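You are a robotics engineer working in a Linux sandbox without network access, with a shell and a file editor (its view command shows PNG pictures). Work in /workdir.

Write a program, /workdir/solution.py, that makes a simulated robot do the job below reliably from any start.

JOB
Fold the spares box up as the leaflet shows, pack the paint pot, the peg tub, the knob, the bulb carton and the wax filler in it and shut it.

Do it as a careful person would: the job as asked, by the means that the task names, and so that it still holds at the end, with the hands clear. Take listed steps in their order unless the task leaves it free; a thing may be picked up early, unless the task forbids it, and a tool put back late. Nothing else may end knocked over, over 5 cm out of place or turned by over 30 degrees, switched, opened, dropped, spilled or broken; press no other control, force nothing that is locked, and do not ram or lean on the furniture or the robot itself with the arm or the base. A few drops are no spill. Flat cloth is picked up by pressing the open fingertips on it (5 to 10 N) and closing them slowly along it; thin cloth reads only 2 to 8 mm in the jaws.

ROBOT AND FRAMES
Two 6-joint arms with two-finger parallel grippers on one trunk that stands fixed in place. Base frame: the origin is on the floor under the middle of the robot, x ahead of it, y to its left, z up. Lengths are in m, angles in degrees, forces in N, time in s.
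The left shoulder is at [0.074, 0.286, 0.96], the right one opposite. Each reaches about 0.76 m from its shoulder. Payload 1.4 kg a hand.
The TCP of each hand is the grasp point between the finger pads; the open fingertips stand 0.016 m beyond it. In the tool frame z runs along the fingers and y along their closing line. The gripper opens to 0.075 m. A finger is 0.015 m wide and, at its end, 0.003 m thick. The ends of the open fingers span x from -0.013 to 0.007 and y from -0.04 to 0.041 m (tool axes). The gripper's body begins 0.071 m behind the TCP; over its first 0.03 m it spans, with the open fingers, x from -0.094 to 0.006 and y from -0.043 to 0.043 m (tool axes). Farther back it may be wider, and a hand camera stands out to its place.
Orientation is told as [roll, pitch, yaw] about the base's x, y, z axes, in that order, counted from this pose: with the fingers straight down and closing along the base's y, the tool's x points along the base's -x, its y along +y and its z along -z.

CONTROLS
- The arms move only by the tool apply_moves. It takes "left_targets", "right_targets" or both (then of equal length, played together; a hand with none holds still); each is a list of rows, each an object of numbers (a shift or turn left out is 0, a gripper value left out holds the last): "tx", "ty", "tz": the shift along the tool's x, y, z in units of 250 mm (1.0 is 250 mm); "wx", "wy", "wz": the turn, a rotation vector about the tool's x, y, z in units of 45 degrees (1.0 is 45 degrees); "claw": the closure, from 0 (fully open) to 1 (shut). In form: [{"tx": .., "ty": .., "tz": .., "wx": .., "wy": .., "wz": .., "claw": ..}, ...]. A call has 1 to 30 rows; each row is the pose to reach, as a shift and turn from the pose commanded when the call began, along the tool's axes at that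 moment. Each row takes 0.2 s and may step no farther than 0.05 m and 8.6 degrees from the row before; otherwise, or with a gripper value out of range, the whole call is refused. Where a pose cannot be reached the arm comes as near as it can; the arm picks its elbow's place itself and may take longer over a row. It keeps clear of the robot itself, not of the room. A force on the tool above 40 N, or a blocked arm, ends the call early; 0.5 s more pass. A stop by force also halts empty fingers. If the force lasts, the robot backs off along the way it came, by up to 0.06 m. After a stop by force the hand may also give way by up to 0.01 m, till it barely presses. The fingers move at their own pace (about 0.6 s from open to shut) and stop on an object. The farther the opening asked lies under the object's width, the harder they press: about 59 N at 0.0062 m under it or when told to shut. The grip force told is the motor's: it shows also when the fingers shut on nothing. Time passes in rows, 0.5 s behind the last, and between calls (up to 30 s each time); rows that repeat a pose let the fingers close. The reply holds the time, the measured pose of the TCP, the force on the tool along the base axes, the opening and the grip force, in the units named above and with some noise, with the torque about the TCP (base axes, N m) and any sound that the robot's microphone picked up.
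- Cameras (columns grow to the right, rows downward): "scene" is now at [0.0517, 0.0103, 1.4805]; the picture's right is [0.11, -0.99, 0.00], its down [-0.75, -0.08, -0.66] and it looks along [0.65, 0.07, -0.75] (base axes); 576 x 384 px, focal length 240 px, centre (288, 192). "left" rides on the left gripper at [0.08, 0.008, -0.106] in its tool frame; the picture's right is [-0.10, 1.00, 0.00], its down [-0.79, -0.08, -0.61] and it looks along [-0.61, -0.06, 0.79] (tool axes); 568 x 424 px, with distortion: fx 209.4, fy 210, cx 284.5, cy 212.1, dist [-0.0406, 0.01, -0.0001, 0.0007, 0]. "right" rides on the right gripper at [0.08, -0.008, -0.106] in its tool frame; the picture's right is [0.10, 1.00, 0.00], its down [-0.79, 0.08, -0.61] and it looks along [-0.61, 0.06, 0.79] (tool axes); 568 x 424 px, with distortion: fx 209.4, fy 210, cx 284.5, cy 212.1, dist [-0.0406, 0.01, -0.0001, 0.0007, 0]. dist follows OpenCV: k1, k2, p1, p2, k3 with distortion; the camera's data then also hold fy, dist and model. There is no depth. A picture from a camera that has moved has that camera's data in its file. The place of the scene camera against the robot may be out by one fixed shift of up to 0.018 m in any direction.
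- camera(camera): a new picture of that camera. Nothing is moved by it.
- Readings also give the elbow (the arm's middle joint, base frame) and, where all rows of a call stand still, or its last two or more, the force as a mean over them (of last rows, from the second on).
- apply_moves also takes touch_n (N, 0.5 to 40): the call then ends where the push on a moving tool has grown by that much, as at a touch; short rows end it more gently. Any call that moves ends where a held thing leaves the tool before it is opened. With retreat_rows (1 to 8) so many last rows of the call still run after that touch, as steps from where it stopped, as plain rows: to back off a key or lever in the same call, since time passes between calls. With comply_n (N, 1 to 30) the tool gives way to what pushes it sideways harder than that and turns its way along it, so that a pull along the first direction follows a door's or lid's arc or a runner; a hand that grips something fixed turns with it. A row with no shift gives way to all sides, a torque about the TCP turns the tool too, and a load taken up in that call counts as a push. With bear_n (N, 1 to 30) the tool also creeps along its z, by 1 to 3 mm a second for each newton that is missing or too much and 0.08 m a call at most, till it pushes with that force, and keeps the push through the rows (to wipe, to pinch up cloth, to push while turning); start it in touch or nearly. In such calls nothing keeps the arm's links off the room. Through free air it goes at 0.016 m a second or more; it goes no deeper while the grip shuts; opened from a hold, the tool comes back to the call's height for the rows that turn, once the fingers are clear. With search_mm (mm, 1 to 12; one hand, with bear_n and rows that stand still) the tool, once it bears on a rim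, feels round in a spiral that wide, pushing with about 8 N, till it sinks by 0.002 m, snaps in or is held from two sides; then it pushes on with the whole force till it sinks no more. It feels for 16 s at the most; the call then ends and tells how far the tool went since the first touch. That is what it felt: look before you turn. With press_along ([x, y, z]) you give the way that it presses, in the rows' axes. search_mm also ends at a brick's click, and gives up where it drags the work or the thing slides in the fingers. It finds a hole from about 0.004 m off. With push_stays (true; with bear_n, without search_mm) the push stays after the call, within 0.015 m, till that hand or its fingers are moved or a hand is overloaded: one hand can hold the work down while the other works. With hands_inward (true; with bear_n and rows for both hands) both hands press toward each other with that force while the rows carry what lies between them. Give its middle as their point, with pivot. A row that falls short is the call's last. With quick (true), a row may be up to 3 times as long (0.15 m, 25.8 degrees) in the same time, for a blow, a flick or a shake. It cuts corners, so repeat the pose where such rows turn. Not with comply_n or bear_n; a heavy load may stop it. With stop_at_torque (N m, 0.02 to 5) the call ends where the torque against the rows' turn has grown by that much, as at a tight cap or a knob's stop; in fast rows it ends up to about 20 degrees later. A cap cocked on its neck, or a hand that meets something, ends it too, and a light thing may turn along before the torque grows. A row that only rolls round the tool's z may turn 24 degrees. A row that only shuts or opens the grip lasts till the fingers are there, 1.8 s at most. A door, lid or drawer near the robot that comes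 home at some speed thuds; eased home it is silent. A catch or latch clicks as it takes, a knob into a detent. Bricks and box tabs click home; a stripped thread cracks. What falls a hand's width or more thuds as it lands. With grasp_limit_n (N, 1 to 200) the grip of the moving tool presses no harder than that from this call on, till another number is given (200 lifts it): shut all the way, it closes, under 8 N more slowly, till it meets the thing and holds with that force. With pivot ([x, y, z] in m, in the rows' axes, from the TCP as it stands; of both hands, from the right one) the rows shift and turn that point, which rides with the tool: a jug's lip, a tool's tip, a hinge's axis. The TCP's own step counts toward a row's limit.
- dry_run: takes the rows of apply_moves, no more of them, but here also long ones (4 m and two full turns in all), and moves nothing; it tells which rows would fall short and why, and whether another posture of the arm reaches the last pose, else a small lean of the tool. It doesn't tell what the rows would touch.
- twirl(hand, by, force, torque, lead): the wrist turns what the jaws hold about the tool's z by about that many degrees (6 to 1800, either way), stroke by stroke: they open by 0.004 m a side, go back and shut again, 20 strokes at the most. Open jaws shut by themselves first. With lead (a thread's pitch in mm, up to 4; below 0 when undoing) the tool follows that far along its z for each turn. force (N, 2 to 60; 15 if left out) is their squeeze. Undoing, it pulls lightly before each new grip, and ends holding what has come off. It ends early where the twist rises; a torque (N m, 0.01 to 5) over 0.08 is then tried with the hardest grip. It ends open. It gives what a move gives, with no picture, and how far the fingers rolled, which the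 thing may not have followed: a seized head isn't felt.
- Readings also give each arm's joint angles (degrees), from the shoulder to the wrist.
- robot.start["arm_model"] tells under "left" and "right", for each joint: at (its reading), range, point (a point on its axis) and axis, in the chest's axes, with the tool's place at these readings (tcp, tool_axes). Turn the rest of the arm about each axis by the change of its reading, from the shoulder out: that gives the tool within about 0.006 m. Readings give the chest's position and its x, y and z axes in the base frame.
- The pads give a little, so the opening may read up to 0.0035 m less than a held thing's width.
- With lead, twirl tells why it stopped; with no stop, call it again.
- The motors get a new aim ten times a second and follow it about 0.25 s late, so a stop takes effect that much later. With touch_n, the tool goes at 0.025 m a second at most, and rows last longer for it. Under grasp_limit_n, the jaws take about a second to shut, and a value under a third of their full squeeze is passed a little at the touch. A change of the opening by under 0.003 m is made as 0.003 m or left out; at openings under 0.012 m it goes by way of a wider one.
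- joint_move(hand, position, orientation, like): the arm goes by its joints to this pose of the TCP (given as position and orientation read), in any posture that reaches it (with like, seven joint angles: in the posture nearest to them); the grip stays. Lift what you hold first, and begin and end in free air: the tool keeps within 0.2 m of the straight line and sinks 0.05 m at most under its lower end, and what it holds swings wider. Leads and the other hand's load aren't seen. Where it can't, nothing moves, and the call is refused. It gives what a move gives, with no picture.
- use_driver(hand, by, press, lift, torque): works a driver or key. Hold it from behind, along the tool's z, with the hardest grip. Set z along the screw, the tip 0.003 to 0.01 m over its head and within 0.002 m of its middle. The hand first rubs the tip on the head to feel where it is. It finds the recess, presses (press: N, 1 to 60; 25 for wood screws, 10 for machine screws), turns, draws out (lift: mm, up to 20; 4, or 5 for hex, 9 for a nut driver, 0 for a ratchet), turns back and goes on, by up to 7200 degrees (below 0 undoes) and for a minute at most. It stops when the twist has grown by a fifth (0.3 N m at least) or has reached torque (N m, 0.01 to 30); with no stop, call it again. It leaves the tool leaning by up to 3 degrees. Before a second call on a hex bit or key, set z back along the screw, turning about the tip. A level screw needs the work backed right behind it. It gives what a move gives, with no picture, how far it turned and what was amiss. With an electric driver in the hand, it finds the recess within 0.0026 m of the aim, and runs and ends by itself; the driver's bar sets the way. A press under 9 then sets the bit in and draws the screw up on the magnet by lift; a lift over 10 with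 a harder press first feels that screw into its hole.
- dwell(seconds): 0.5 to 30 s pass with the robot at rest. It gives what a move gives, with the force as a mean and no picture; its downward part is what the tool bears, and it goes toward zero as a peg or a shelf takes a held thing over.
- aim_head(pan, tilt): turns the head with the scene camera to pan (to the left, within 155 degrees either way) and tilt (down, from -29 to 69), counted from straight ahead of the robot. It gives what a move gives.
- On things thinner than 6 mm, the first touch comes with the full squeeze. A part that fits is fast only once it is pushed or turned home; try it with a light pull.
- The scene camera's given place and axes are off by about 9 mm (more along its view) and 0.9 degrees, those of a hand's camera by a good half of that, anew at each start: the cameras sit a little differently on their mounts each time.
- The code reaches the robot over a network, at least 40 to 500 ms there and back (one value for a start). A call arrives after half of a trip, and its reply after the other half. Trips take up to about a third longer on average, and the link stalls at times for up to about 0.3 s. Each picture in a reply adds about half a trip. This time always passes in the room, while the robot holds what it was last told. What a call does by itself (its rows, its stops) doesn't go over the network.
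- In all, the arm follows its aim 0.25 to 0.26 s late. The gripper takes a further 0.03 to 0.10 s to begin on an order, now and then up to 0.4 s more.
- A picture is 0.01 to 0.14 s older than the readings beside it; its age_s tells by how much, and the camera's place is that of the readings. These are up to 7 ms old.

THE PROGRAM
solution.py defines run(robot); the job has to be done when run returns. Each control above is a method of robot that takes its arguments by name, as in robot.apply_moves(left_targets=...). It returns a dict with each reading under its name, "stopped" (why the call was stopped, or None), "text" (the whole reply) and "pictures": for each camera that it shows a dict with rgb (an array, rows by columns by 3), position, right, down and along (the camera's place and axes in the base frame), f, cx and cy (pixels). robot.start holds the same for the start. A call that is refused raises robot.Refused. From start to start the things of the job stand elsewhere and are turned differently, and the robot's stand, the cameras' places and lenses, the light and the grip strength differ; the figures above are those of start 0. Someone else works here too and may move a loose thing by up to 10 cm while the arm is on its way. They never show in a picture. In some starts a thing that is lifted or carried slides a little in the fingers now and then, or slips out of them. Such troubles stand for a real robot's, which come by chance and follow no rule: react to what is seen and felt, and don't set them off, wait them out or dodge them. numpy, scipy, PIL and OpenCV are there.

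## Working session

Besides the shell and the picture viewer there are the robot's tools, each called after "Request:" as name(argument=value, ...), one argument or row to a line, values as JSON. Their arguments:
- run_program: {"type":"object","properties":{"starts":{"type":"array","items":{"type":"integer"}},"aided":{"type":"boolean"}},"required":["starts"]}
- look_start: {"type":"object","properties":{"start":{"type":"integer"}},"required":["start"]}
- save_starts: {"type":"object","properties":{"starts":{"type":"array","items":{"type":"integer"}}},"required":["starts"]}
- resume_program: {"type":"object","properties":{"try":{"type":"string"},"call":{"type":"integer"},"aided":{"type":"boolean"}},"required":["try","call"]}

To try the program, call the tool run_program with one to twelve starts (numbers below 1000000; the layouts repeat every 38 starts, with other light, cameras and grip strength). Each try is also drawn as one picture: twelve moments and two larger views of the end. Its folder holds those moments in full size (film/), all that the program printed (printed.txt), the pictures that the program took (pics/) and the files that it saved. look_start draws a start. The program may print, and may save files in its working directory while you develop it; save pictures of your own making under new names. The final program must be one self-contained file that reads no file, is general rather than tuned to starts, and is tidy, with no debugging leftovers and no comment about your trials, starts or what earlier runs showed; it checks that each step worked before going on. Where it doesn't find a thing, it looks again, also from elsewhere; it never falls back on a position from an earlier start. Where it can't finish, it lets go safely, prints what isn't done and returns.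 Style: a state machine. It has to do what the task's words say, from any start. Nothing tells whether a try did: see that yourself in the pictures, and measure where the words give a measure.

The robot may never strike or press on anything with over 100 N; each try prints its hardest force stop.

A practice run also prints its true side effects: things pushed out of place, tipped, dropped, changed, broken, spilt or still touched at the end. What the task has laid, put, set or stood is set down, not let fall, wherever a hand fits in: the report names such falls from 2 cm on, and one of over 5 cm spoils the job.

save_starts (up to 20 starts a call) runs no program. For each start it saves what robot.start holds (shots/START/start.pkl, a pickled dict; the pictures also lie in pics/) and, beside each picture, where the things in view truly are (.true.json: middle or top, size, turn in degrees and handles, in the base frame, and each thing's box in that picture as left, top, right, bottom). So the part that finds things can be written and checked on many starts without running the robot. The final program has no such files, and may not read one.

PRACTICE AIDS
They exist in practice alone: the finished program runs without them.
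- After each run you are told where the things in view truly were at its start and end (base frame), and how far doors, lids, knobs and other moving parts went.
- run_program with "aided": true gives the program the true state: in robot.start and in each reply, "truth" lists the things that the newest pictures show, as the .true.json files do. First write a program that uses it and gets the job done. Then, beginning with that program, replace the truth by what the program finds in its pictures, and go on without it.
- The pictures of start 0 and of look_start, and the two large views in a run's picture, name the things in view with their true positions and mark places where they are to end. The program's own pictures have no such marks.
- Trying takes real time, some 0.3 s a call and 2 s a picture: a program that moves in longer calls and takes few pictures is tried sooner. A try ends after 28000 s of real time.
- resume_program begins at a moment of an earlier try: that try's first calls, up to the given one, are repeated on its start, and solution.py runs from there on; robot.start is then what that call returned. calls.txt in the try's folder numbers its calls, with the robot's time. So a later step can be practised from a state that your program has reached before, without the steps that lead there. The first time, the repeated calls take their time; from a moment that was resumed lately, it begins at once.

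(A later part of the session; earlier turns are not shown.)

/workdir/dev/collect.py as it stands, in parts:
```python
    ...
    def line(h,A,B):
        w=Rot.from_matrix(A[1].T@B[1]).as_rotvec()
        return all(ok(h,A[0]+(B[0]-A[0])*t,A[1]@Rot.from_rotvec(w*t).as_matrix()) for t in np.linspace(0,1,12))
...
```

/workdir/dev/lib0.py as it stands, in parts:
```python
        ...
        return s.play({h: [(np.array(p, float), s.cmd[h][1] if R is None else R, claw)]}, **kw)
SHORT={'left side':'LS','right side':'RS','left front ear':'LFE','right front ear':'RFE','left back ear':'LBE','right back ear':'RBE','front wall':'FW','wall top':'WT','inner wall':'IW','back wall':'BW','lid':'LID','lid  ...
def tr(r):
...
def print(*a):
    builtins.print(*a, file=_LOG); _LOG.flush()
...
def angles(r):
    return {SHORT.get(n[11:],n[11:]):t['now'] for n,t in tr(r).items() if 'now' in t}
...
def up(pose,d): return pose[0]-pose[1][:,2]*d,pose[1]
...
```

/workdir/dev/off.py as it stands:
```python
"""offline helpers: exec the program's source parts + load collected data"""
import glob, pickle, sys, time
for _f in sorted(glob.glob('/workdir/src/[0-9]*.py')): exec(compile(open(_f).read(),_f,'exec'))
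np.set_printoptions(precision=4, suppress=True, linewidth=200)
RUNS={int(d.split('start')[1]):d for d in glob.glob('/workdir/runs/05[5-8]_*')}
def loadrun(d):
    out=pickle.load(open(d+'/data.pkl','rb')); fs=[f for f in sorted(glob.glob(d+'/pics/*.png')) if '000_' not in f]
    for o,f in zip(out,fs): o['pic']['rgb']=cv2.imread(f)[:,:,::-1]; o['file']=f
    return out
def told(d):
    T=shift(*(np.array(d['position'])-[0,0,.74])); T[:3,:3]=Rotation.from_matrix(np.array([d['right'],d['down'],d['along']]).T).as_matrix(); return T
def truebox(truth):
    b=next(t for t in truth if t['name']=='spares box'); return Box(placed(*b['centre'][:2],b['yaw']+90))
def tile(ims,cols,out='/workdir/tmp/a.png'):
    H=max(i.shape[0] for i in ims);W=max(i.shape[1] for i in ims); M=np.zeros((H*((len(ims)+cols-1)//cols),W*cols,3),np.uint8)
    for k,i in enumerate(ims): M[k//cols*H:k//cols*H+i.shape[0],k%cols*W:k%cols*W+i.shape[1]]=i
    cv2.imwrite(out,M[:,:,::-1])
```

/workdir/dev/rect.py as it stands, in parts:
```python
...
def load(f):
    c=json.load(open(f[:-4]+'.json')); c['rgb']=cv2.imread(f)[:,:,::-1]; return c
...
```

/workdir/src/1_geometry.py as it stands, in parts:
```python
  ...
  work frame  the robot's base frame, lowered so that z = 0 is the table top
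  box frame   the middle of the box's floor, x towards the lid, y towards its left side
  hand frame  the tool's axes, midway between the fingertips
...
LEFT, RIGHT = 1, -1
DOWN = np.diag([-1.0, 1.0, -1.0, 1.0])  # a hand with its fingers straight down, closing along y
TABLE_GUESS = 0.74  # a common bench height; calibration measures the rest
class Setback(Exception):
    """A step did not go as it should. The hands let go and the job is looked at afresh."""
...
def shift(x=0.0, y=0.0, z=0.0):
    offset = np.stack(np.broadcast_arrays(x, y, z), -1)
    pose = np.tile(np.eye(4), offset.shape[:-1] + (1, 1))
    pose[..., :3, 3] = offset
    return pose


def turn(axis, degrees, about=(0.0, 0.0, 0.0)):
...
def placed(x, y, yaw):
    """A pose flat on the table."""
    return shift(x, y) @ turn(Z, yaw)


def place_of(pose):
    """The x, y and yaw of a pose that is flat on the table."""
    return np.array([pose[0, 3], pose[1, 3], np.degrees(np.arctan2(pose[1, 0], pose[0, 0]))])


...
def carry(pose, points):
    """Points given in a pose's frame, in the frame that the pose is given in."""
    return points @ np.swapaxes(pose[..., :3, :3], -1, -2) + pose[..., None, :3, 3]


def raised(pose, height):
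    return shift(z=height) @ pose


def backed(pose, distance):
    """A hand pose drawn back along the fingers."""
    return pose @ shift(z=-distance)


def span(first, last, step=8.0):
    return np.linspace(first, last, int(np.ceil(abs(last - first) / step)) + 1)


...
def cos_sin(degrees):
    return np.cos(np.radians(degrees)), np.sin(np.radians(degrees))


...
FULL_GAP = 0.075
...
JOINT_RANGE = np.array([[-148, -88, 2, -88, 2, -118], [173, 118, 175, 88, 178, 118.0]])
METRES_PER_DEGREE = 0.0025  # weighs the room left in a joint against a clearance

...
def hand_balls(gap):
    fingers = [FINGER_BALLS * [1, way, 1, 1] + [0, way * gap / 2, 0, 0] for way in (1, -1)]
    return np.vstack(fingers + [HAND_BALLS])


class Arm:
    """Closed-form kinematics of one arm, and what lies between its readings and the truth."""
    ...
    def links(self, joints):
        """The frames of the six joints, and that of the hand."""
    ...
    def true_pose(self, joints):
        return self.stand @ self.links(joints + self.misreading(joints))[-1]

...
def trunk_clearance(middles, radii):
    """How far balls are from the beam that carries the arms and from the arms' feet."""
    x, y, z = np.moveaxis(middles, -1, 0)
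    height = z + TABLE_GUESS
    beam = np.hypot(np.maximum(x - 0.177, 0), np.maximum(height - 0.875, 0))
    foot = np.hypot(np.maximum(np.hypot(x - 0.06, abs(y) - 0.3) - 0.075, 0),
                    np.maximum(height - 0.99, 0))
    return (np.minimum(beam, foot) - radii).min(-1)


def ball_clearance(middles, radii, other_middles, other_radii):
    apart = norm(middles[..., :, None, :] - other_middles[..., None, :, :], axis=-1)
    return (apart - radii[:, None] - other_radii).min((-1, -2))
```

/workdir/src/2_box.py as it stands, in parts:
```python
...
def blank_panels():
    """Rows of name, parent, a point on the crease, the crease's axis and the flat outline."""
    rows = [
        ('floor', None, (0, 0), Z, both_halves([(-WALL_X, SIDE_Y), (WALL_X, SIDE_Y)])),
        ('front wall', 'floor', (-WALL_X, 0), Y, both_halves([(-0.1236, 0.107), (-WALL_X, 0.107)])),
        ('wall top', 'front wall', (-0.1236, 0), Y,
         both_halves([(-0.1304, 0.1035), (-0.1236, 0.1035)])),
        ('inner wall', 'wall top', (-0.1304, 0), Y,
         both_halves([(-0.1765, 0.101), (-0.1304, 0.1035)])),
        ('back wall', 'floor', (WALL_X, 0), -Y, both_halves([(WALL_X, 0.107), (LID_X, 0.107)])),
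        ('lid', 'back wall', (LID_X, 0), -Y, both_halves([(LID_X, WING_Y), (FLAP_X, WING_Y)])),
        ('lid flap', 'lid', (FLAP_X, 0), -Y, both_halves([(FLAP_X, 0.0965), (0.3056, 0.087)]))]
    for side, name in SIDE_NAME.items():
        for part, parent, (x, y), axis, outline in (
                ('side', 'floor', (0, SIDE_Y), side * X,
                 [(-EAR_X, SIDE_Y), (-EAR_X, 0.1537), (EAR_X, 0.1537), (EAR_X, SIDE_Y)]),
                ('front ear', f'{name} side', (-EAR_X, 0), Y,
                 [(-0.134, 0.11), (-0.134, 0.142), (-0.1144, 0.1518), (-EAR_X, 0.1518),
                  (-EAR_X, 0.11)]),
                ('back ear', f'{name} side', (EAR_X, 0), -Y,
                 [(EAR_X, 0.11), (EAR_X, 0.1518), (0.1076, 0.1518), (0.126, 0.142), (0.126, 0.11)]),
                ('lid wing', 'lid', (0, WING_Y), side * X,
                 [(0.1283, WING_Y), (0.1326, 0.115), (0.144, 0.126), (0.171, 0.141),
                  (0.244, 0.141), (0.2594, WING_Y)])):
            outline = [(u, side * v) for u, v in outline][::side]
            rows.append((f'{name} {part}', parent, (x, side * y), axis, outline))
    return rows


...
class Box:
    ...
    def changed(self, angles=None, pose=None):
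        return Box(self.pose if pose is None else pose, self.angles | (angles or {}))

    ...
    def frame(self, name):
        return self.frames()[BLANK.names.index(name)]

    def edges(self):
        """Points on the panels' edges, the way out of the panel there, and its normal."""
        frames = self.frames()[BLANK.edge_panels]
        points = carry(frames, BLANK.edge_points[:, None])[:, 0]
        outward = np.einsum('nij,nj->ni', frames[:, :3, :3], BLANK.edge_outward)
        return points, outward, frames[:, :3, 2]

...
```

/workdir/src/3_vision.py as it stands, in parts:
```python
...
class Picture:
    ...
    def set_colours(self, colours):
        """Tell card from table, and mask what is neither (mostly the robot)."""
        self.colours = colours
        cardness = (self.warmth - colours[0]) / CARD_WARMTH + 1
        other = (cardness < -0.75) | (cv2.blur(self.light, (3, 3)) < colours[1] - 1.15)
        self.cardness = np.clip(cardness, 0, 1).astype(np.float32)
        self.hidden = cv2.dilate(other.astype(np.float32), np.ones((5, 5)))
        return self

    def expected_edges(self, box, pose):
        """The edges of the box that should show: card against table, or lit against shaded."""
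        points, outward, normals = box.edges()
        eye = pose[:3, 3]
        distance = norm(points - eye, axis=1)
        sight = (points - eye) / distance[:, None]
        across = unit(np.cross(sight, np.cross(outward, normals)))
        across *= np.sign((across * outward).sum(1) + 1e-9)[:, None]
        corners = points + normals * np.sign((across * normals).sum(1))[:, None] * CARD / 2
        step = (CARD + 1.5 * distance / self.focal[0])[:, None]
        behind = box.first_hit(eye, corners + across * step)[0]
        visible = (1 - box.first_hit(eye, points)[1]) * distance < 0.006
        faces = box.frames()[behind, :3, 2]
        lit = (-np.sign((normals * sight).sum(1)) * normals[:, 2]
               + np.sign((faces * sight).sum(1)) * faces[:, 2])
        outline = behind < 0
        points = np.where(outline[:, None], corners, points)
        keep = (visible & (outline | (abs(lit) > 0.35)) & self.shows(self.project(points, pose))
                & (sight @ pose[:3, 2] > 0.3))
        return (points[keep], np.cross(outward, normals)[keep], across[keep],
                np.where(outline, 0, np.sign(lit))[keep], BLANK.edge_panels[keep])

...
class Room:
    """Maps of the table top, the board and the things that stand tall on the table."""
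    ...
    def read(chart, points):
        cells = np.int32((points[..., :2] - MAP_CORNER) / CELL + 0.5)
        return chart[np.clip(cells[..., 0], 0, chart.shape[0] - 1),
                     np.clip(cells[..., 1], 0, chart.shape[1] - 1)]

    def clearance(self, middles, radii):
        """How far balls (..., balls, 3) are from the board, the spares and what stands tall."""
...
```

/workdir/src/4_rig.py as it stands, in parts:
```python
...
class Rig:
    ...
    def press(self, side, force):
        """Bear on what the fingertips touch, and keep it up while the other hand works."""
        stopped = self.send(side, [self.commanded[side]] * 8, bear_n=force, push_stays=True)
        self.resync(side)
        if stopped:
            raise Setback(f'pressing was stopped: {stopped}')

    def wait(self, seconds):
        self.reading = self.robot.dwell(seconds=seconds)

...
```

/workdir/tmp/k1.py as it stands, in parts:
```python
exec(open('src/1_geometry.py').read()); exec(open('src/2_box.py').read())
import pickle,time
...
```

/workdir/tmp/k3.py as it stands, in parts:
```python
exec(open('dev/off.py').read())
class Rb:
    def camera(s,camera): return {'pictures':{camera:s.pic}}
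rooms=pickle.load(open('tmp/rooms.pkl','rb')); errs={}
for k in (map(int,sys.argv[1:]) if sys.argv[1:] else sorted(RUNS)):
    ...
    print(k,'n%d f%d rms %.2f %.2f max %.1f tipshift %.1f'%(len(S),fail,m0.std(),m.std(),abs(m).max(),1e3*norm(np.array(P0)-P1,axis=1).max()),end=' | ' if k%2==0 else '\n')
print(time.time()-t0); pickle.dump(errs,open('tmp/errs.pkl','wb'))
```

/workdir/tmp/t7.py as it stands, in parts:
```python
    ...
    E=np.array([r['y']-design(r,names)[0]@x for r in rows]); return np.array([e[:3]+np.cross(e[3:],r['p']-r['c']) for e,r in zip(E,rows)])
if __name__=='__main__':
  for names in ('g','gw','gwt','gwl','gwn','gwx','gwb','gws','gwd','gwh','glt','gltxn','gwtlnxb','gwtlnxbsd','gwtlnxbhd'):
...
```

View /workdir/tmp/a.png

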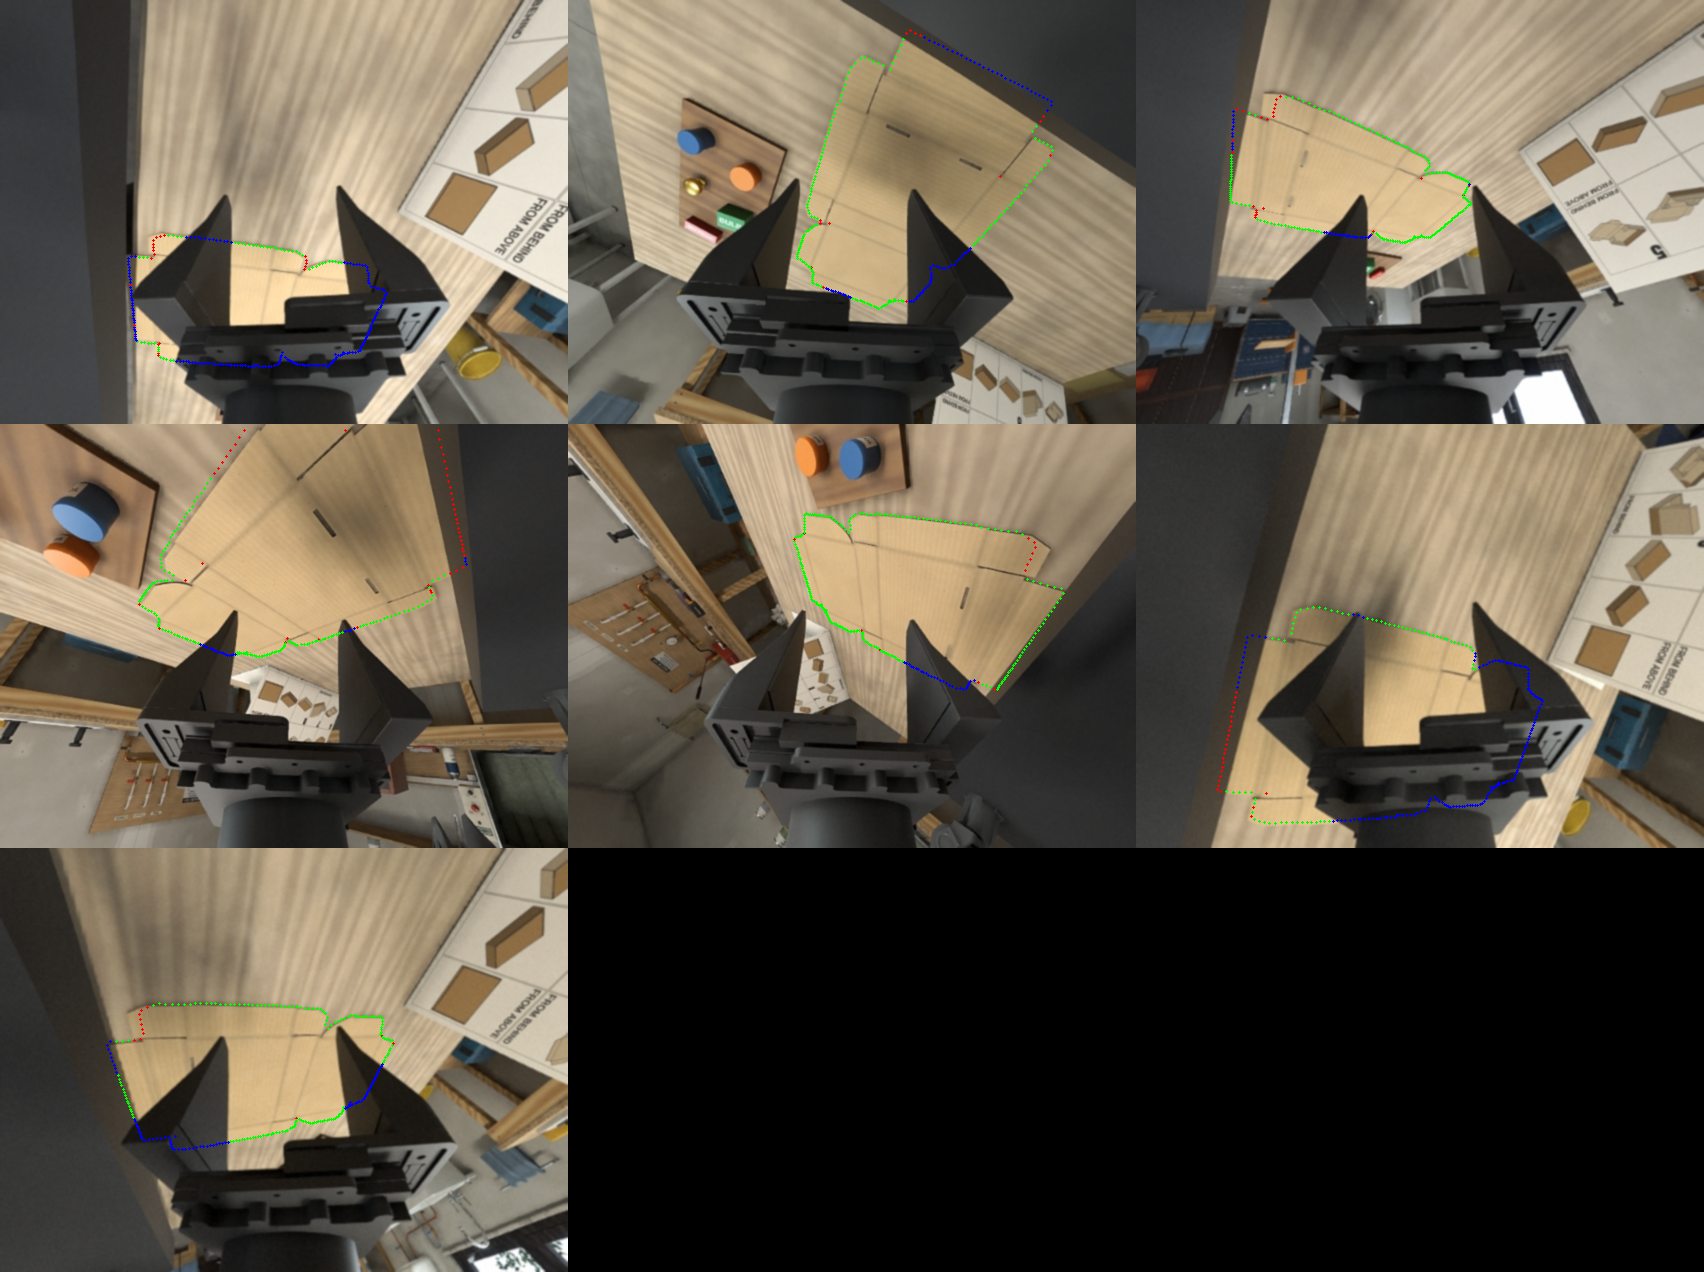

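```bash
cd /workdir; python3 - <<'E'
s=open('src/3_vision.py').read()
s=s.replace("""        outline = behind < 0
""","""        over_beam = points + (eye - points) * np.clip(BEAM_TOP / eye[2], 0, 1)
        visible &= np.minimum(points[:, 0], over_beam[:, 0]) > BEAM_FRONT + 0.025
        outline = behind < 0
""")
s=s.replace("""        other = (cardness < -0.75) | (cv2.blur(self.light, (3, 3)) < colours[1] - 1.15)
""","""        shade = colours[1] - cv2.blur(self.light, (3, 3))
        other = (cardness < -0.75) | (shade > 1.3) | (shade > 0.85) & (cardness < 0.4)
""")
open('src/3_vision.py','w').write(s)
s=open('src/1_geometry.py').read()
s=s.replace("""    height = z + TABLE_GUESS
    beam = np.hypot(np.maximum(x - 0.177, 0), np.maximum(height - 0.875, 0))
""","""    beam = np.hypot(np.maximum(x - BEAM_FRONT, 0), np.maximum(z - BEAM_TOP, 0))
""").replace("np.maximum(height - 0.99, 0))","np.maximum(z - FOOT_TOP, 0))")
s=s.replace("METRES_PER_DEGREE =","BEAM_FRONT, BEAM_TOP, FOOT_TOP = 0.177, 0.875 - TABLE_GUESS, 0.99 - TABLE_GUESS\nMETRES_PER_DEGREE =")
open('src/1_geometry.py','w').write(s)
E
python3 tmp/k3.py 16 23 32 22 19; echo; python3 tmp/k3.py >/dev/null
cat > src/5_plan.py <<'E'
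# ---------------------------------------------------------------------------------------------
# Planning: where the box has to lie for a step, and how the arms get to their poses
# ---------------------------------------------------------------------------------------------

AMPLE, ENOUGH, SCANT = 0.028, 0.012, 0.002  # room to spare
PLACES = np.array(list(itertools.product(np.arange(0.27, 0.53, 0.0125), np.arange(-0.16, 0.27, 0.015),
                                         np.arange(-42, 103, 6.0))))


def leaning(side, lean=0.0, pitch=0.0, yaw=0.0):
    """A hand that leans out to one side, its fingers pitched forward, turned about their line."""
    return turn(X, -side * lean) @ turn(Y, -pitch) @ turn(Z, yaw) @ DOWN


def parked_pose(side):
    """Out of the scene camera's view of the table."""
    return shift(0.275, 0.455 * side, 0.315) @ turn(Z, 35 * side) @ leaning(side, pitch=35)


def watching_pose(side):
    """Out of the way, with the hand's camera on the place where the box is worked on."""
    return shift(0.36, 0.03 + 0.27 * side, 0.27) @ turn(Z, -60 * side) @ leaning(side, pitch=25)


def distance_between(places, place):
    change = places - place
    return np.hypot(change[..., 0], change[..., 1]) + 0.003 * abs(change[..., 2])


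class Rehearsal:
    """Takes the place of a Performer to note the poses that a step needs, in the box frame."""

    def __init__(self, box):
        self.box = box.changed(pose=np.eye(4))
        self.shapes = [self.box]
        self.hands = {}
        self.moments = []

    def angle(self, name):
        return self.box.angles[name]

    def expect(self, angles):
        self.box = self.box.changed(angles)

    def move(self, side, poses, gap=None, step=None):
        self.moments += [(side, pose, self.hands.get(-side)) for pose in (poses[:-1:3] + poses[-1:])]
        self.hands[side] = poses[-1]

    def reach(self, side, pose, gap):
        self.move(side, [pose])

    def leave(self, side):
        self.hands.pop(side, None)

    def tip(self, side):
        return self.hands[side][:3, 3]

    def table_offset(self, side, pose):
        return 0.0

    def _pass(self, *arguments, **options):
        """What happens without a change of pose needs no rehearsal."""

    look = wait = grip = jaws = press = let_up = _pass


class Planner:
    def __init__(self, rig, room):
        self.arms, self.room = rig.arms, room

    def box_room(self, box, poses):
        """How much room the box has, folded as it is, at each of these poses."""
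        points = carry(poses, box.changed(pose=np.eye(4)).edges()[0][::4])
        floor = carry(poses, BLANK.corners[0])
        on_table = np.minimum(Room.read(self.room.on_table, points).min(-1) + 0.075,
                              Room.read(self.room.on_table, floor).min(-1) + 0.015)
        return np.minimum(on_table, self.room.clearance(points, np.zeros(points.shape[-2])))

    def arm_room(self, side, poses, other_poses):
        """How much room an arm has at each of these poses, beside the other arm at its own."""
        joints, room = self.arms[side].reach(poses)
        balls = self.arms[side].balls(joints)
        other_balls = self.arms[-side].balls(self.arms[-side].reach(other_poses)[0])
        hand = hand_balls(0.05)
        return np.min([room, trunk_clearance(*balls) - 0.004, ball_clearance(*balls, *other_balls),
                       self.room.clearance(carry(poses, hand[:, :3]), hand[:, 3])], 0)

    def step_room(self, moments, poses, room, least):
        """The least room during a step, for the box at each pose; exact only above `least`."""
        room = np.minimum(room, AMPLE)
        for thorough in (False, True):
            for side, hand, other in moments:
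                alive = np.flatnonzero(room > least)
                if not len(alive):
                    return room
                if thorough:
                    beside = watching_pose(-side) if other is None else poses[alive] @ other
                    found = self.arm_room(side, poses[alive] @ hand, beside)
                else:
                    found = self.arms[side].reach(poses[alive] @ hand)[1]
                room[alive] = np.minimum(room[alive], found)
        return room

    def choose(self, step, styles, box, places):
        """The best of these places and styles for a step: its room, the place and the style."""
        poses = placed(*places.T)
        free = self.box_room(box, poses)
        effort = 0.012 * distance_between(places, place_of(box.pose))
        best = (-0.02, -0.02, places[0], None)
        for ranks in sorted(itertools.product(*(range(len(ways)) for ways in styles.values())), key=sum):
            style = {name: ways[rank] for (name, ways), rank in zip(styles.items(), ranks)}
            rehearsal = Rehearsal(box)
            step(rehearsal, **style)
            cost = effort + 0.0012 * sum(ranks)
            room = self.step_room(rehearsal.moments, poses, free, best[0] + cost)
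            k = (room - cost).argmax()
            if room[k] - cost[k] > best[0]:
                best = (room[k] - cost[k], room[k], places[k], style)
        return best[1:]

    def slide_path(self, box, goal):
        """Places that lead the box to the goal without touching anything on the table."""
        start = place_of(box.pose)
        needed = min(ENOUGH, self.box_room(box, placed(*np.array([start, goal]).T)).min()) - 0.004
        vias = PLACES[::3][self.box_room(box, placed(*PLACES[::3].T)) > needed]
        vias = vias[np.argsort(distance_between(vias, start) + distance_between(vias, goal))]
        for via in [(start + goal) / 2, *vias[:600]]:
            path = np.vstack([np.linspace(start, via, 9)[:-1], np.linspace(via, goal, 9)])
            if self.box_room(box, placed(*path.T)).min() > needed:
                return path
        raise Setback('there is no free way to slide the box')

    def slide_hold(self, box, path):
        """The hand, and its pose on the card, that can lead the box farthest along a path."""
        local, hand = box.changed(pose=np.eye(4)), hand_balls(FULL_GAP)
        above_card = hand[hand[:, 2] < -0.01]
        along = (0.0, -0.03, 0.035) + ((0.19,) if box.angles['back wall'] < 5 else ())
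        options = []
        for side, x, y, yaw, pitch in itertools.product((LEFT, RIGHT), along, (0.0, -0.04, 0.04),
                                                        range(-120, 121, 30), (0, 20)):
            hold = shift(x, y, CARD) @ turn(Z, yaw) @ leaning(side, pitch=pitch)
            if local.clearance(carry(raised(hold, 0.01), above_card[:, :3]), above_card[:, 3]) < 0.012:
                continue
            poses = placed(*path.T) @ hold
            room = self.arm_room(side, np.stack([poses, raised(poses, 0.08)]), watching_pose(-side))
            room = np.minimum.accumulate(room.min(0))
            count = int((room > 0.006).sum())
            options.append((count, min(room[count - 1], AMPLE) - 0.05 * np.hypot(x, y) - 2e-4 * pitch,
                            side, hold))
        count, _, side, hold = max(options, key=lambda option: option[:2])
        if count < 3:
            raise Setback('no hand can slide the box')
        return side, hold, path[:count]

    def route(self, side, start, goal, other_joints, box, load=np.zeros((0, 4))):
        """Joint angles that lead an arm from start to goal, clear of everything."""
        arm = self.arms[side]
        other = self.arms[-side].balls(other_joints)
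        hand = np.vstack([hand_balls(FULL_GAP), load])

        def room(joints):
            balls = arm.balls(joints)
            middles = carry(arm.true_pose(joints), hand[:, :3])
            return np.min([trunk_clearance(*balls), ball_clearance(*balls, *other),
                           self.room.clearance(middles, hand[:, 3]), box.clearance(middles, hand[:, 3]),
                           (middles[..., 2] - hand[:, 3]).min(-1)], 0)

        def via(pose):
            return np.clip(arm.reach(pose)[0], JOINT_RANGE[0] + 4, JOINT_RANGE[1] - 4)

        ends = [[[]] + [[via(shift(x, 0, z) @ arm.true_pose(end))]
                        for x, z in ((0, 0.05), (0, 0.11), (0.04, 0.17))] for end in (start, goal)]
        middles = [[], [via(raised(watching_pose(side), 0.04))]]
        routes = [first + middle + last + [goal]
                  for first, middle, last in itertools.product(ends[0], middles, ends[1])]
        routes.sort(key=lambda route: abs(np.diff([start] + route, axis=0))[:, :5].sum())
        at_ends, rated = room(np.array([start, goal])), []
        for route in routes:
            joints = np.vstack([np.linspace(a, b, 14) for a, b in zip([start] + route, route)])
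            places = arm.links(joints)[-1][:, :3, 3]
            from_ends = norm(places - places[[0, -1], None], axis=-1)
            wanted = np.minimum((at_ends[:, None] - 0.003 + 0.1 * from_ends).min(0), 0.025)
            rated.append((room(joints) - wanted).min())
            if rated[-1] >= 0:
                break
        return routes[int(np.argmax(rated))]


E
cat > src/6_folds.py <<'E'
# ---------------------------------------------------------------------------------------------
# The folds. Each is written in the box frame; `do` is a Rehearsal or the Performer.
#
# A fresh crease is stiff and springs flat again unless it is bent past about 30 degrees. After
# that it is soft, and comes back to about two thirds of the fold: so all folds go well past square.
# ---------------------------------------------------------------------------------------------

SET_TIME = 7  # seconds for which a fold is held
ONE_CARD, DOUBLE_WALL = (0.001, 0.006), (0.005, 0.016)  # what the jaws read on them

# The flaps that are folded by gripping and twisting: the way up, and a frame on the crease.
FLAPS = {'left side': (LEFT, shift(0, SIDE_Y, CARD / 2)),
         'right side': (RIGHT, shift(0, -SIDE_Y, CARD / 2)),
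         'left lid wing': (LEFT, shift(0.21, WING_Y, CARD / 2)),
         'right lid wing': (RIGHT, shift(0.21, -WING_Y, CARD / 2)),
         'lid flap': (LEFT, shift(FLAP_X, 0, CARD / 2) @ turn(Z, -90))}


def flap_grip(name, angle, pitch):
    """Fingers on both faces of a flap that stands at this angle."""
    side, crease = FLAPS[name]
    return crease @ turn(X, side * angle) @ shift(y=side * 0.019) @ leaning(side, 90, pitch)


def wall_grip(side, angle, pitch):
    return flap_grip(f'{SIDE_NAME[side]} side', angle, pitch)


def front_grip(side, lean, along=0.035):
    """Fingers on both faces of the finished front wall."""
    return shift(-0.0735, side * along, 0.022) @ leaning(side, lean, 0, -90 * side)


def nosed_up(angle):
    """The box tipped on its front edge, so that the lid leaves the table."""
    return turn(Y, -angle, (-0.078, 0, 0))


def take(do, side, pose, gap, reads):
    """Come down over a wall, check on the way that the box still lies there, and grip it."""
    do.reach(side, backed(pose, 0.055), gap)
    do.look(side)
    do.move(side, [pose], gap)
    do.grip(side, reads)


def take_side_wall(do, side, pitch):
    take(do, side, wall_grip(side, do.angle(f'{SIDE_NAME[side]} side'), pitch), 0.04, ONE_CARD)


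def let_go(do, side, pose, gap=0.025):
    do.jaws(side, gap)
    do.move(side, [backed(pose, 0.055)])
    do.leave(side)


def pin(do, side, y, pitch, force):
    """Hold the card down with closed fingers."""
    pose = shift(0, y, CARD) @ leaning(side, 20, pitch)
    do.reach(side, backed(pose, 0.06), 0.0)
    do.look(side)
    do.move(side, [backed(pose, 0.012)])
    do.move(side, [backed(pose, -0.003)], step=0.005)
    do.press(side, force)


def start_side_by_edge(do, side, pitch):
    """Pin one side and lift the blank by its other edge, till that side's crease has given."""
    def on_edge(angle, push):
        (cos, sin), (half_cos, _) = cos_sin(angle), cos_sin(angle / 2)
        tip = shift(0, side * (SIDE_Y - 0.26 * cos + push * half_cos), (0.26 - push / 2) * sin)
        return tip @ turn(Y, -0.6 * angle - pitch) @ leaning(-side, 8) @ shift(y=side * FULL_GAP / 2)

    beside = on_edge(0, -0.018)
    do.reach(-side, raised(beside, 0.06), FULL_GAP)
    pin(do, side, side * 0.124, pitch, 18)
    do.move(-side, [raised(beside, 0.012)])
    floor = do.table_offset(-side, beside)
    path = [(0, 0.0), (0, 0.035)] + [(angle, 0.035 + angle * 2e-4) for angle in span(8, 46)]
    do.move(-side, [raised(on_edge(*at), floor - 0.001) for at in path], step=0.008)
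    do.wait(2)
    path = [(angle, 0.03) for angle in span(38, 8)] + [(3, 0.025), (2, -0.015)]
    do.move(-side, [raised(on_edge(*at), floor) for at in path], step=0.012)
    do.move(-side, [raised(beside, 0.06)])
    do.let_up(side)


def start_side_by_wall(do, side, pitch):
    """Pin one side and lift the blank by the opposite wall, till that side's crease has given."""
    def lifted(angle):
        return turn(X, -side * angle, (0, side * SIDE_Y, CARD / 2)) @ wall_grip(-side, 85 - 0.7 * angle, pitch)

    take_side_wall(do, -side, pitch)
    pin(do, side, side * 0.124, pitch, 17)
    do.move(-side, [lifted(angle) for angle in span(0, 60)])
    do.wait(2)
    do.move(-side, [lifted(angle) for angle in span(60, 0)])
    let_go(do, -side, lifted(0))
    do.let_up(side)


def scoop_pose(name, pitch, gap, out, height):
    """Open jaws aslant before a flap, the lower fingertip so far out from the crease."""
    side, crease = FLAPS[name]
    pose = crease @ shift(0, side * out, height - CARD / 2) @ leaning(side, 48, pitch)
    return pose @ shift(y=np.sign(pose[2, 1]) * gap / 2)


def twist_up(do, side, name, pitch, top):
    """Fold a gripped flap right over, which presses the rest of the box on the table."""
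    do.move(side, [flap_grip(name, angle, pitch) for angle in span(45, top)])
    do.wait(SET_TIME)
    do.move(side, [flap_grip(name, angle, pitch) for angle in span(top, 88)])
    do.expect({name: 0.69 * top - 15})
    do.jaws(side, 0.025)
    do.move(side, [raised(flap_grip(name, 88, pitch), 0.055)])


def fold_side(do, side, pitch, helper_pitch):
    name = f'{SIDE_NAME[side]} side'
    if do.angle(f'{SIDE_NAME[-side]} side') > 50:
        start_side_by_wall(do, side, helper_pitch)
    else:
        start_side_by_edge(do, side, helper_pitch)
    do.expect({name: max(9, do.angle(name))})
    do.reach(side, scoop_pose(name, pitch, 0.03, 0.068, 0.05), 0.03)
    do.look(side)
    pin(do, -side, 0.0, helper_pitch, 14)
    do.move(side, [scoop_pose(name, pitch, 0.03, 0.068, 0.016)])
    floor = do.table_offset(side, scoop_pose(name, pitch, 0.03, 0.068, 0.003)) + 0.003
    path = ((0.031, 0.0), (0.023, 0.022), (0.015, 0.04), (0.006, 0.02))
    do.move(side, [scoop_pose(name, pitch, 0.03, out, floor + height) for out, height in path], step=0.008)
    do.move(side, [flap_grip(name, 45, pitch)])
    do.grip(side, ONE_CARD)
    do.let_up(-side)
    do.leave(-side)
    twist_up(do, side, name, pitch, 137)


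def fold_ear(do, side, end, askew, pitch, helper_pitch):
    """Twist an ear in while the other hand holds the opposite wall. The jaws start askew to it."""
    name, wall = f'{SIDE_NAME[side]} {end} ear', f'{SIDE_NAME[side]} side'
    way = -1 if end == 'front' else 1

    def grip(wall_angle, angle, jaw_angle):
        panel = Box(np.eye(4), {wall: wall_angle, name: angle}).frame(name)
        askew_by = turn(Y, -way * (jaw_angle - angle))
        return (panel @ shift(way * (EAR_X + 0.022), side * 0.13, CARD / 2) @ askew_by
                @ turn(X, -90 * side) @ turn(Z, 90 - 90 * way) @ leaning(side, 0, pitch))

    take_side_wall(do, -side, helper_pitch)
    first = do.angle(name)
    jaws = max(askew, first)
    do.reach(side, backed(grip(do.angle(wall), first, jaws), 0.05), 0.07)
    do.look(side)
    do.move(side, [grip(do.angle(wall), first, jaws)])
    do.move(side, [grip(77, first + (jaws - first) / 3, jaws)], 0.0)
    do.grip(side, ONE_CARD)
    do.move(side, [grip(76, angle, angle) for angle in span(jaws, 140)])
    do.wait(SET_TIME)
    do.move(side, [grip(76, angle, angle) for angle in span(140, 85)])
    do.expect({name: 80})
    let_go(do, side, grip(76, 85, 85))
    let_go(do, -side, wall_grip(-side, do.angle(f'{SIDE_NAME[-side]} side'), helper_pitch))


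def raise_front_wall(do, side, slide, pitch):
    """Stand the box on its nose: the table then folds the front wall up."""
    def tipped(angle):
        nose = shift(slide * angle / 85, 0, -0.004 * min(1, angle / 10))
        wall = upright + (89 - upright) * min(1, angle / 20)
        return nose @ turn(Y, -angle, (-WALL_X, 0, CARD / 2)) @ shift(x=0.01) @ wall_grip(side, wall, pitch)

    upright = do.angle(f'{SIDE_NAME[side]} side')
    take(do, side, tipped(0), 0.04, ONE_CARD)
    do.move(side, [tipped(angle) for angle in span(0, 85)])
    do.wait(SET_TIME)
    do.move(side, [tipped(angle) for angle in span(85, 0)])
    do.expect({'front wall': 40})
    let_go(do, side, tipped(0))


def roll_front_wall(do, side, lean, helper_pitch):
    """Push the front flap up and over the ears with the back of a finger, then pinch it home."""
    def inner_tip(x, z, gap):
        pose = shift(x, side * 0.03, z) @ leaning(side, lean, 0, -90 * side)
        return pose @ shift(y=-np.sign(pose[0, 1]) * gap / 2)

    def behind_edge(angle):
        cos, sin = cos_sin(angle)
        return -WALL_X - 0.1 * cos - 0.004, 0.1 * sin - 0.013

    take_side_wall(do, -side, helper_pitch)
    do.move(-side, [wall_grip(-side, 90, helper_pitch)])
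    first = min(do.angle('front wall'), 60)
    x, z = behind_edge(first)
    do.reach(side, inner_tip(x - 0.018, z + 0.05, 0), 0.0)
    path = [(x - 0.018, z)] + [behind_edge(angle) for angle in span(first, 90, 12)]
    path += [(-0.0735 + 0.036 * sin, 0.05 + 0.036 * cos) for cos, sin in map(cos_sin, (0, 20))]
    do.move(side, [inner_tip(*at, 0) for at in path], step=0.012)
    do.move(side, [inner_tip(-0.0735 + 0.036 * sin, 0.05 + 0.036 * cos, 0.05)
                   for cos, sin in map(cos_sin, (45, 70, 90))], 0.05, step=0.012)
    do.expect({'front wall': 90, 'wall top': 70, 'inner wall': 30})
    let_go(do, -side, wall_grip(-side, 90, helper_pitch))
    for x, z, gap in ((-0.043, 0.03, 0.05), (-0.05, 0.025, 0.04), (-0.052, 0.01, 0.036),
                      (-0.056, -0.003, 0.029), (-0.06, -0.012, 0.022), (-0.075, 0.01, 0.0)):
        do.move(side, [inner_tip(x, z, gap)], gap, step=0.012)
    do.grip(side, DOUBLE_WALL)
    do.jaws(side, 0.0, 6)
    do.move(side, [inner_tip(-0.075, -0.025, 0), inner_tip(-0.075, 0.01, 0)], 0.0, step=0.008)
    do.expect({'wall top': 80, 'inner wall': 100} | {f'{side} {part}': 89 for side in SIDE_NAME.values()
                                                     for part in ('side', 'front ear')})
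    do.jaws(side, 0.03)
    do.move(side, [inner_tip(-0.075, 0.075, 0)])


def fold_lid_flap(do, name, pitch, lean, along):
    """One hand tips the box, so that the other gets a finger under a flap of the lid."""
    side = FLAPS[name][0]
    hold = front_grip(-side, lean, along)
    do.reach(side, scoop_pose(name, pitch, 0.06, 0.07, 0.05), 0.06)
    take(do, -side, hold, 0.035, DOUBLE_WALL)
    do.look(side)
    do.move(-side, [nosed_up(7) @ hold])
    do.move(side, [scoop_pose(name, pitch, 0.06, 0.07, 0.016)])
    floor = do.table_offset(side, scoop_pose(name, pitch, 0.06, 0.07, 0.003)) + 0.003
    do.move(side, [scoop_pose(name, pitch, 0.06, 0.018, floor + 0.002)], step=0.01)
    do.move(-side, [hold])
    do.move(side, [scoop_pose(name, pitch, 0.03, out, floor + 0.02) for out in (0.014, 0.006)], 0.03, step=0.008)
    do.move(side, [flap_grip(name, 45, pitch)])
    do.grip(side, ONE_CARD)
    if name != 'lid flap':
        let_go(do, -side, hold, 0.03)
    twist_up(do, side, name, pitch, 145)
    if name == 'lid flap':
        overfold_lid_flap(do, side, pitch)
        let_go(do, -side, hold, 0.03)


def overfold_lid_flap(do, side, pitch):
    """Press the flap flat on the lid, so that it comes to lean inward and clears the front wall."""
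    def finger(x, z):
        return shift(x, 0, z) @ turn(Z, -90) @ leaning(side, 0, pitch)

    do.move(side, [finger(FLAP_X + 0.025, 0.07)], 0.0)
    path = [(FLAP_X + 0.025, 0.026)] + [(FLAP_X + 0.004 - 0.028 * sin, 0.003 + 0.026 * cos)
                                        for cos, sin in map(cos_sin, span(0, 75, 15))]
    do.move(side, [finger(*at) for at in path] + [finger(FLAP_X - 0.024, -0.003)], step=0.008)
    do.wait(SET_TIME + 2)
    do.move(side, [finger(*at) for at in path[:0:-1]] + [finger(FLAP_X + 0.01, 0.07)], step=0.015)
    do.expect({'lid flap': 104})


def raise_back_wall(do, side, pitch, lean, along):
    """Tip the box, put closed fingers under the lid close to the back wall, and lever it up."""
    def rod(angle, depth, y=0.075, x=0.165):
        lid = Box(np.eye(4), {'back wall': angle}).frame('lid')
        return shift(*carry(lid, np.array([[x, side * y, depth]]))[0]) @ leaning(side, 48, pitch - angle / 5)

    hold = front_grip(-side, lean, along)
    do.reach(side, raised(rod(0, 0.007, 0.15), 0.06), 0.0)
    take(do, -side, hold, 0.035, DOUBLE_WALL)
    do.look(side)
    do.move(-side, [nosed_up(9) @ hold])
    do.move(side, [rod(0, 0.007, 0.15), rod(0, 0.007, 0.085)], step=0.012)
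    do.move(-side, [raised(hold, -0.012)])
    lead, last = 0.015, -90
    for _ in range(24):  # the arm is soft: it is led on from where the fingers have got to
        x, _, z = do.tip(side)
        angle = np.degrees(np.arctan2(z, x - WALL_X))
        if angle > 85:
            break
        lead = min(lead + 0.008, 0.045) if angle - last < 4 else 0.025 if angle > 30 else lead
        last = angle
        do.move(side, [rod(angle, lead)], step=0.015)
    do.wait(SET_TIME)
    do.move(side, [rod(angle, -0.01) for angle in span(80, 40, 20)] + [rod(35, -0.02, 0.17)])
    do.expect({'back wall': 42, 'lid': 4})
    let_go(do, -side, hold, 0.03)


E
cat > tmp/p1.py <<'E'
exec(open('dev/off.py').read())
from functools import partial
rooms=pickle.load(open('tmp/rooms.pkl','rb')); errs=pickle.load(open('tmp/errs.pkl','rb'))
HP=(15,0,30)
STEPS=[('LS',partial(fold_side,side=LEFT),dict(pitch=(20,30,10),helper_pitch=(15,0,30)),{'left side':79}),
('RS',partial(fold_side,side=RIGHT),dict(pitch=(20,30,10),helper_pitch=HP),{'right side':79})]
for s in (LEFT,RIGHT):
    for e in ('front','back'): STEPS.append((SIDE_NAME[s][0]+e[0],partial(fold_ear,side=s,end=e),dict(askew=(45,),pitch=(0,10,-10,20,-20),helper_pitch=(20,)),{f'{SIDE_NAME[s]} {e} ear':80}))
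STEPS+=[('FW',raise_front_wall,dict(side=(LEFT,RIGHT),slide=(.09,.05,.12),pitch=(-15,)),{'front wall':40}),
('roll',roll_front_wall,dict(side=(RIGHT,LEFT),lean=(0,10),helper_pitch=(0,-15,15)),{'front wall':90,'wall top':80,'inner wall':100,'left side':89,'right side':89})]
for n in ('lid flap','left lid wing','right lid wing'): STEPS.append((n[:7],partial(fold_lid_flap,name=n),dict(pitch=(30,38,20),lean=(0,20),along=(.035,)),{n:90}))
STEPS.append(('BW',raise_back_wall,dict(side=(LEFT,RIGHT),pitch=(20,30),lean=(0,20),along=(.04,)),{'back wall':42}))
class Rg: pass
def setup(k):
    rig=Rg(); rig.arms={s:Arm(s) for s in (1,-1)}
    for s in (1,-1): rig.arms[s].__dict__=errs[k][s]
    room=Room.__new__(Room); room.__dict__=rooms[k][0]; return Planner(rig,room),Box(rooms[k][1])
if __name__=='__main__':
  for k in map(int,sys.argv[1:]):
    pl,box=setup(k); t0=time.time(); print(k,end=': ')
    for n,step,styles,after in STEPS:
        room,place,style=pl.choose(step,styles,box,PLACES)
        print(n,round(room*1e3),np.int32(place*[100,100,1]),*(style or {}).values(),end=' | ')
        box=box.changed(after,placed(*place))
    print('%.0fs'%(time.time()-t0))
E
python3 tmp/p1.py 14 20
```

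```text
16 n14 f1 rms 0.63 0.63 max 2.2 tipshift 2.4 | 23 n11 f3 rms 0.54 0.54 max 1.9 tipshift 1.4
32 n13 f1 rms 0.42 0.48 max 1.1 tipshift 2.3 | 22 n13 f1 rms 0.68 0.70 max 2.3 tipshift 5.3 | 19 n12 f2 rms 0.38 0.44 max 1.0 tipshift 2.2
4.832737684249878

14: LS 28 [40  3  6] 20 15 | RS 27 [38  7  6] 30 15 | lf 28 [42  7  6] 45 0 20 | lb 28 [42  6 18] 45 0 20 | rf 28 [42  6 12] 45 0 20 | rb 28 [42  6 -6] 45 0 20 | FW 28 [42  6  6] 1 0.09 -15 | roll 28 [44  6  6] -1 10 0 | lid fla 28 [35  0 60] 30 0 0.035 | left li 28 [35 13 42] 30 0 0.035 | right l 21 [38 -2 30] 38 0 0.035 | BW 28 [38 -2 30] 1 20 0 0.04 | 23s
20: LS 0 [44 18 36] 20 30 | RS -7 [38  4 12] 20 15 | lf 24 [42 19 18] 45 -10 20 | lb 26 [39 18 30] 45 -10 20 | rf 28 [40 21 12] 45 10 20 | rb 7 [35 24 -6] 45 20 20 | FW 28 [45 21 24] 1 0.09 -15 | roll 20 [38 15 36] -1 10 0 | lid fla 0 [40  3 60] 38 0 0.035 | left li 18 [33 22  0] 20 20 0.035 | right l -20 [ 27 -16 -42] | BW 24 [43 18 12] 1 20 20 0.04 | 17s
```

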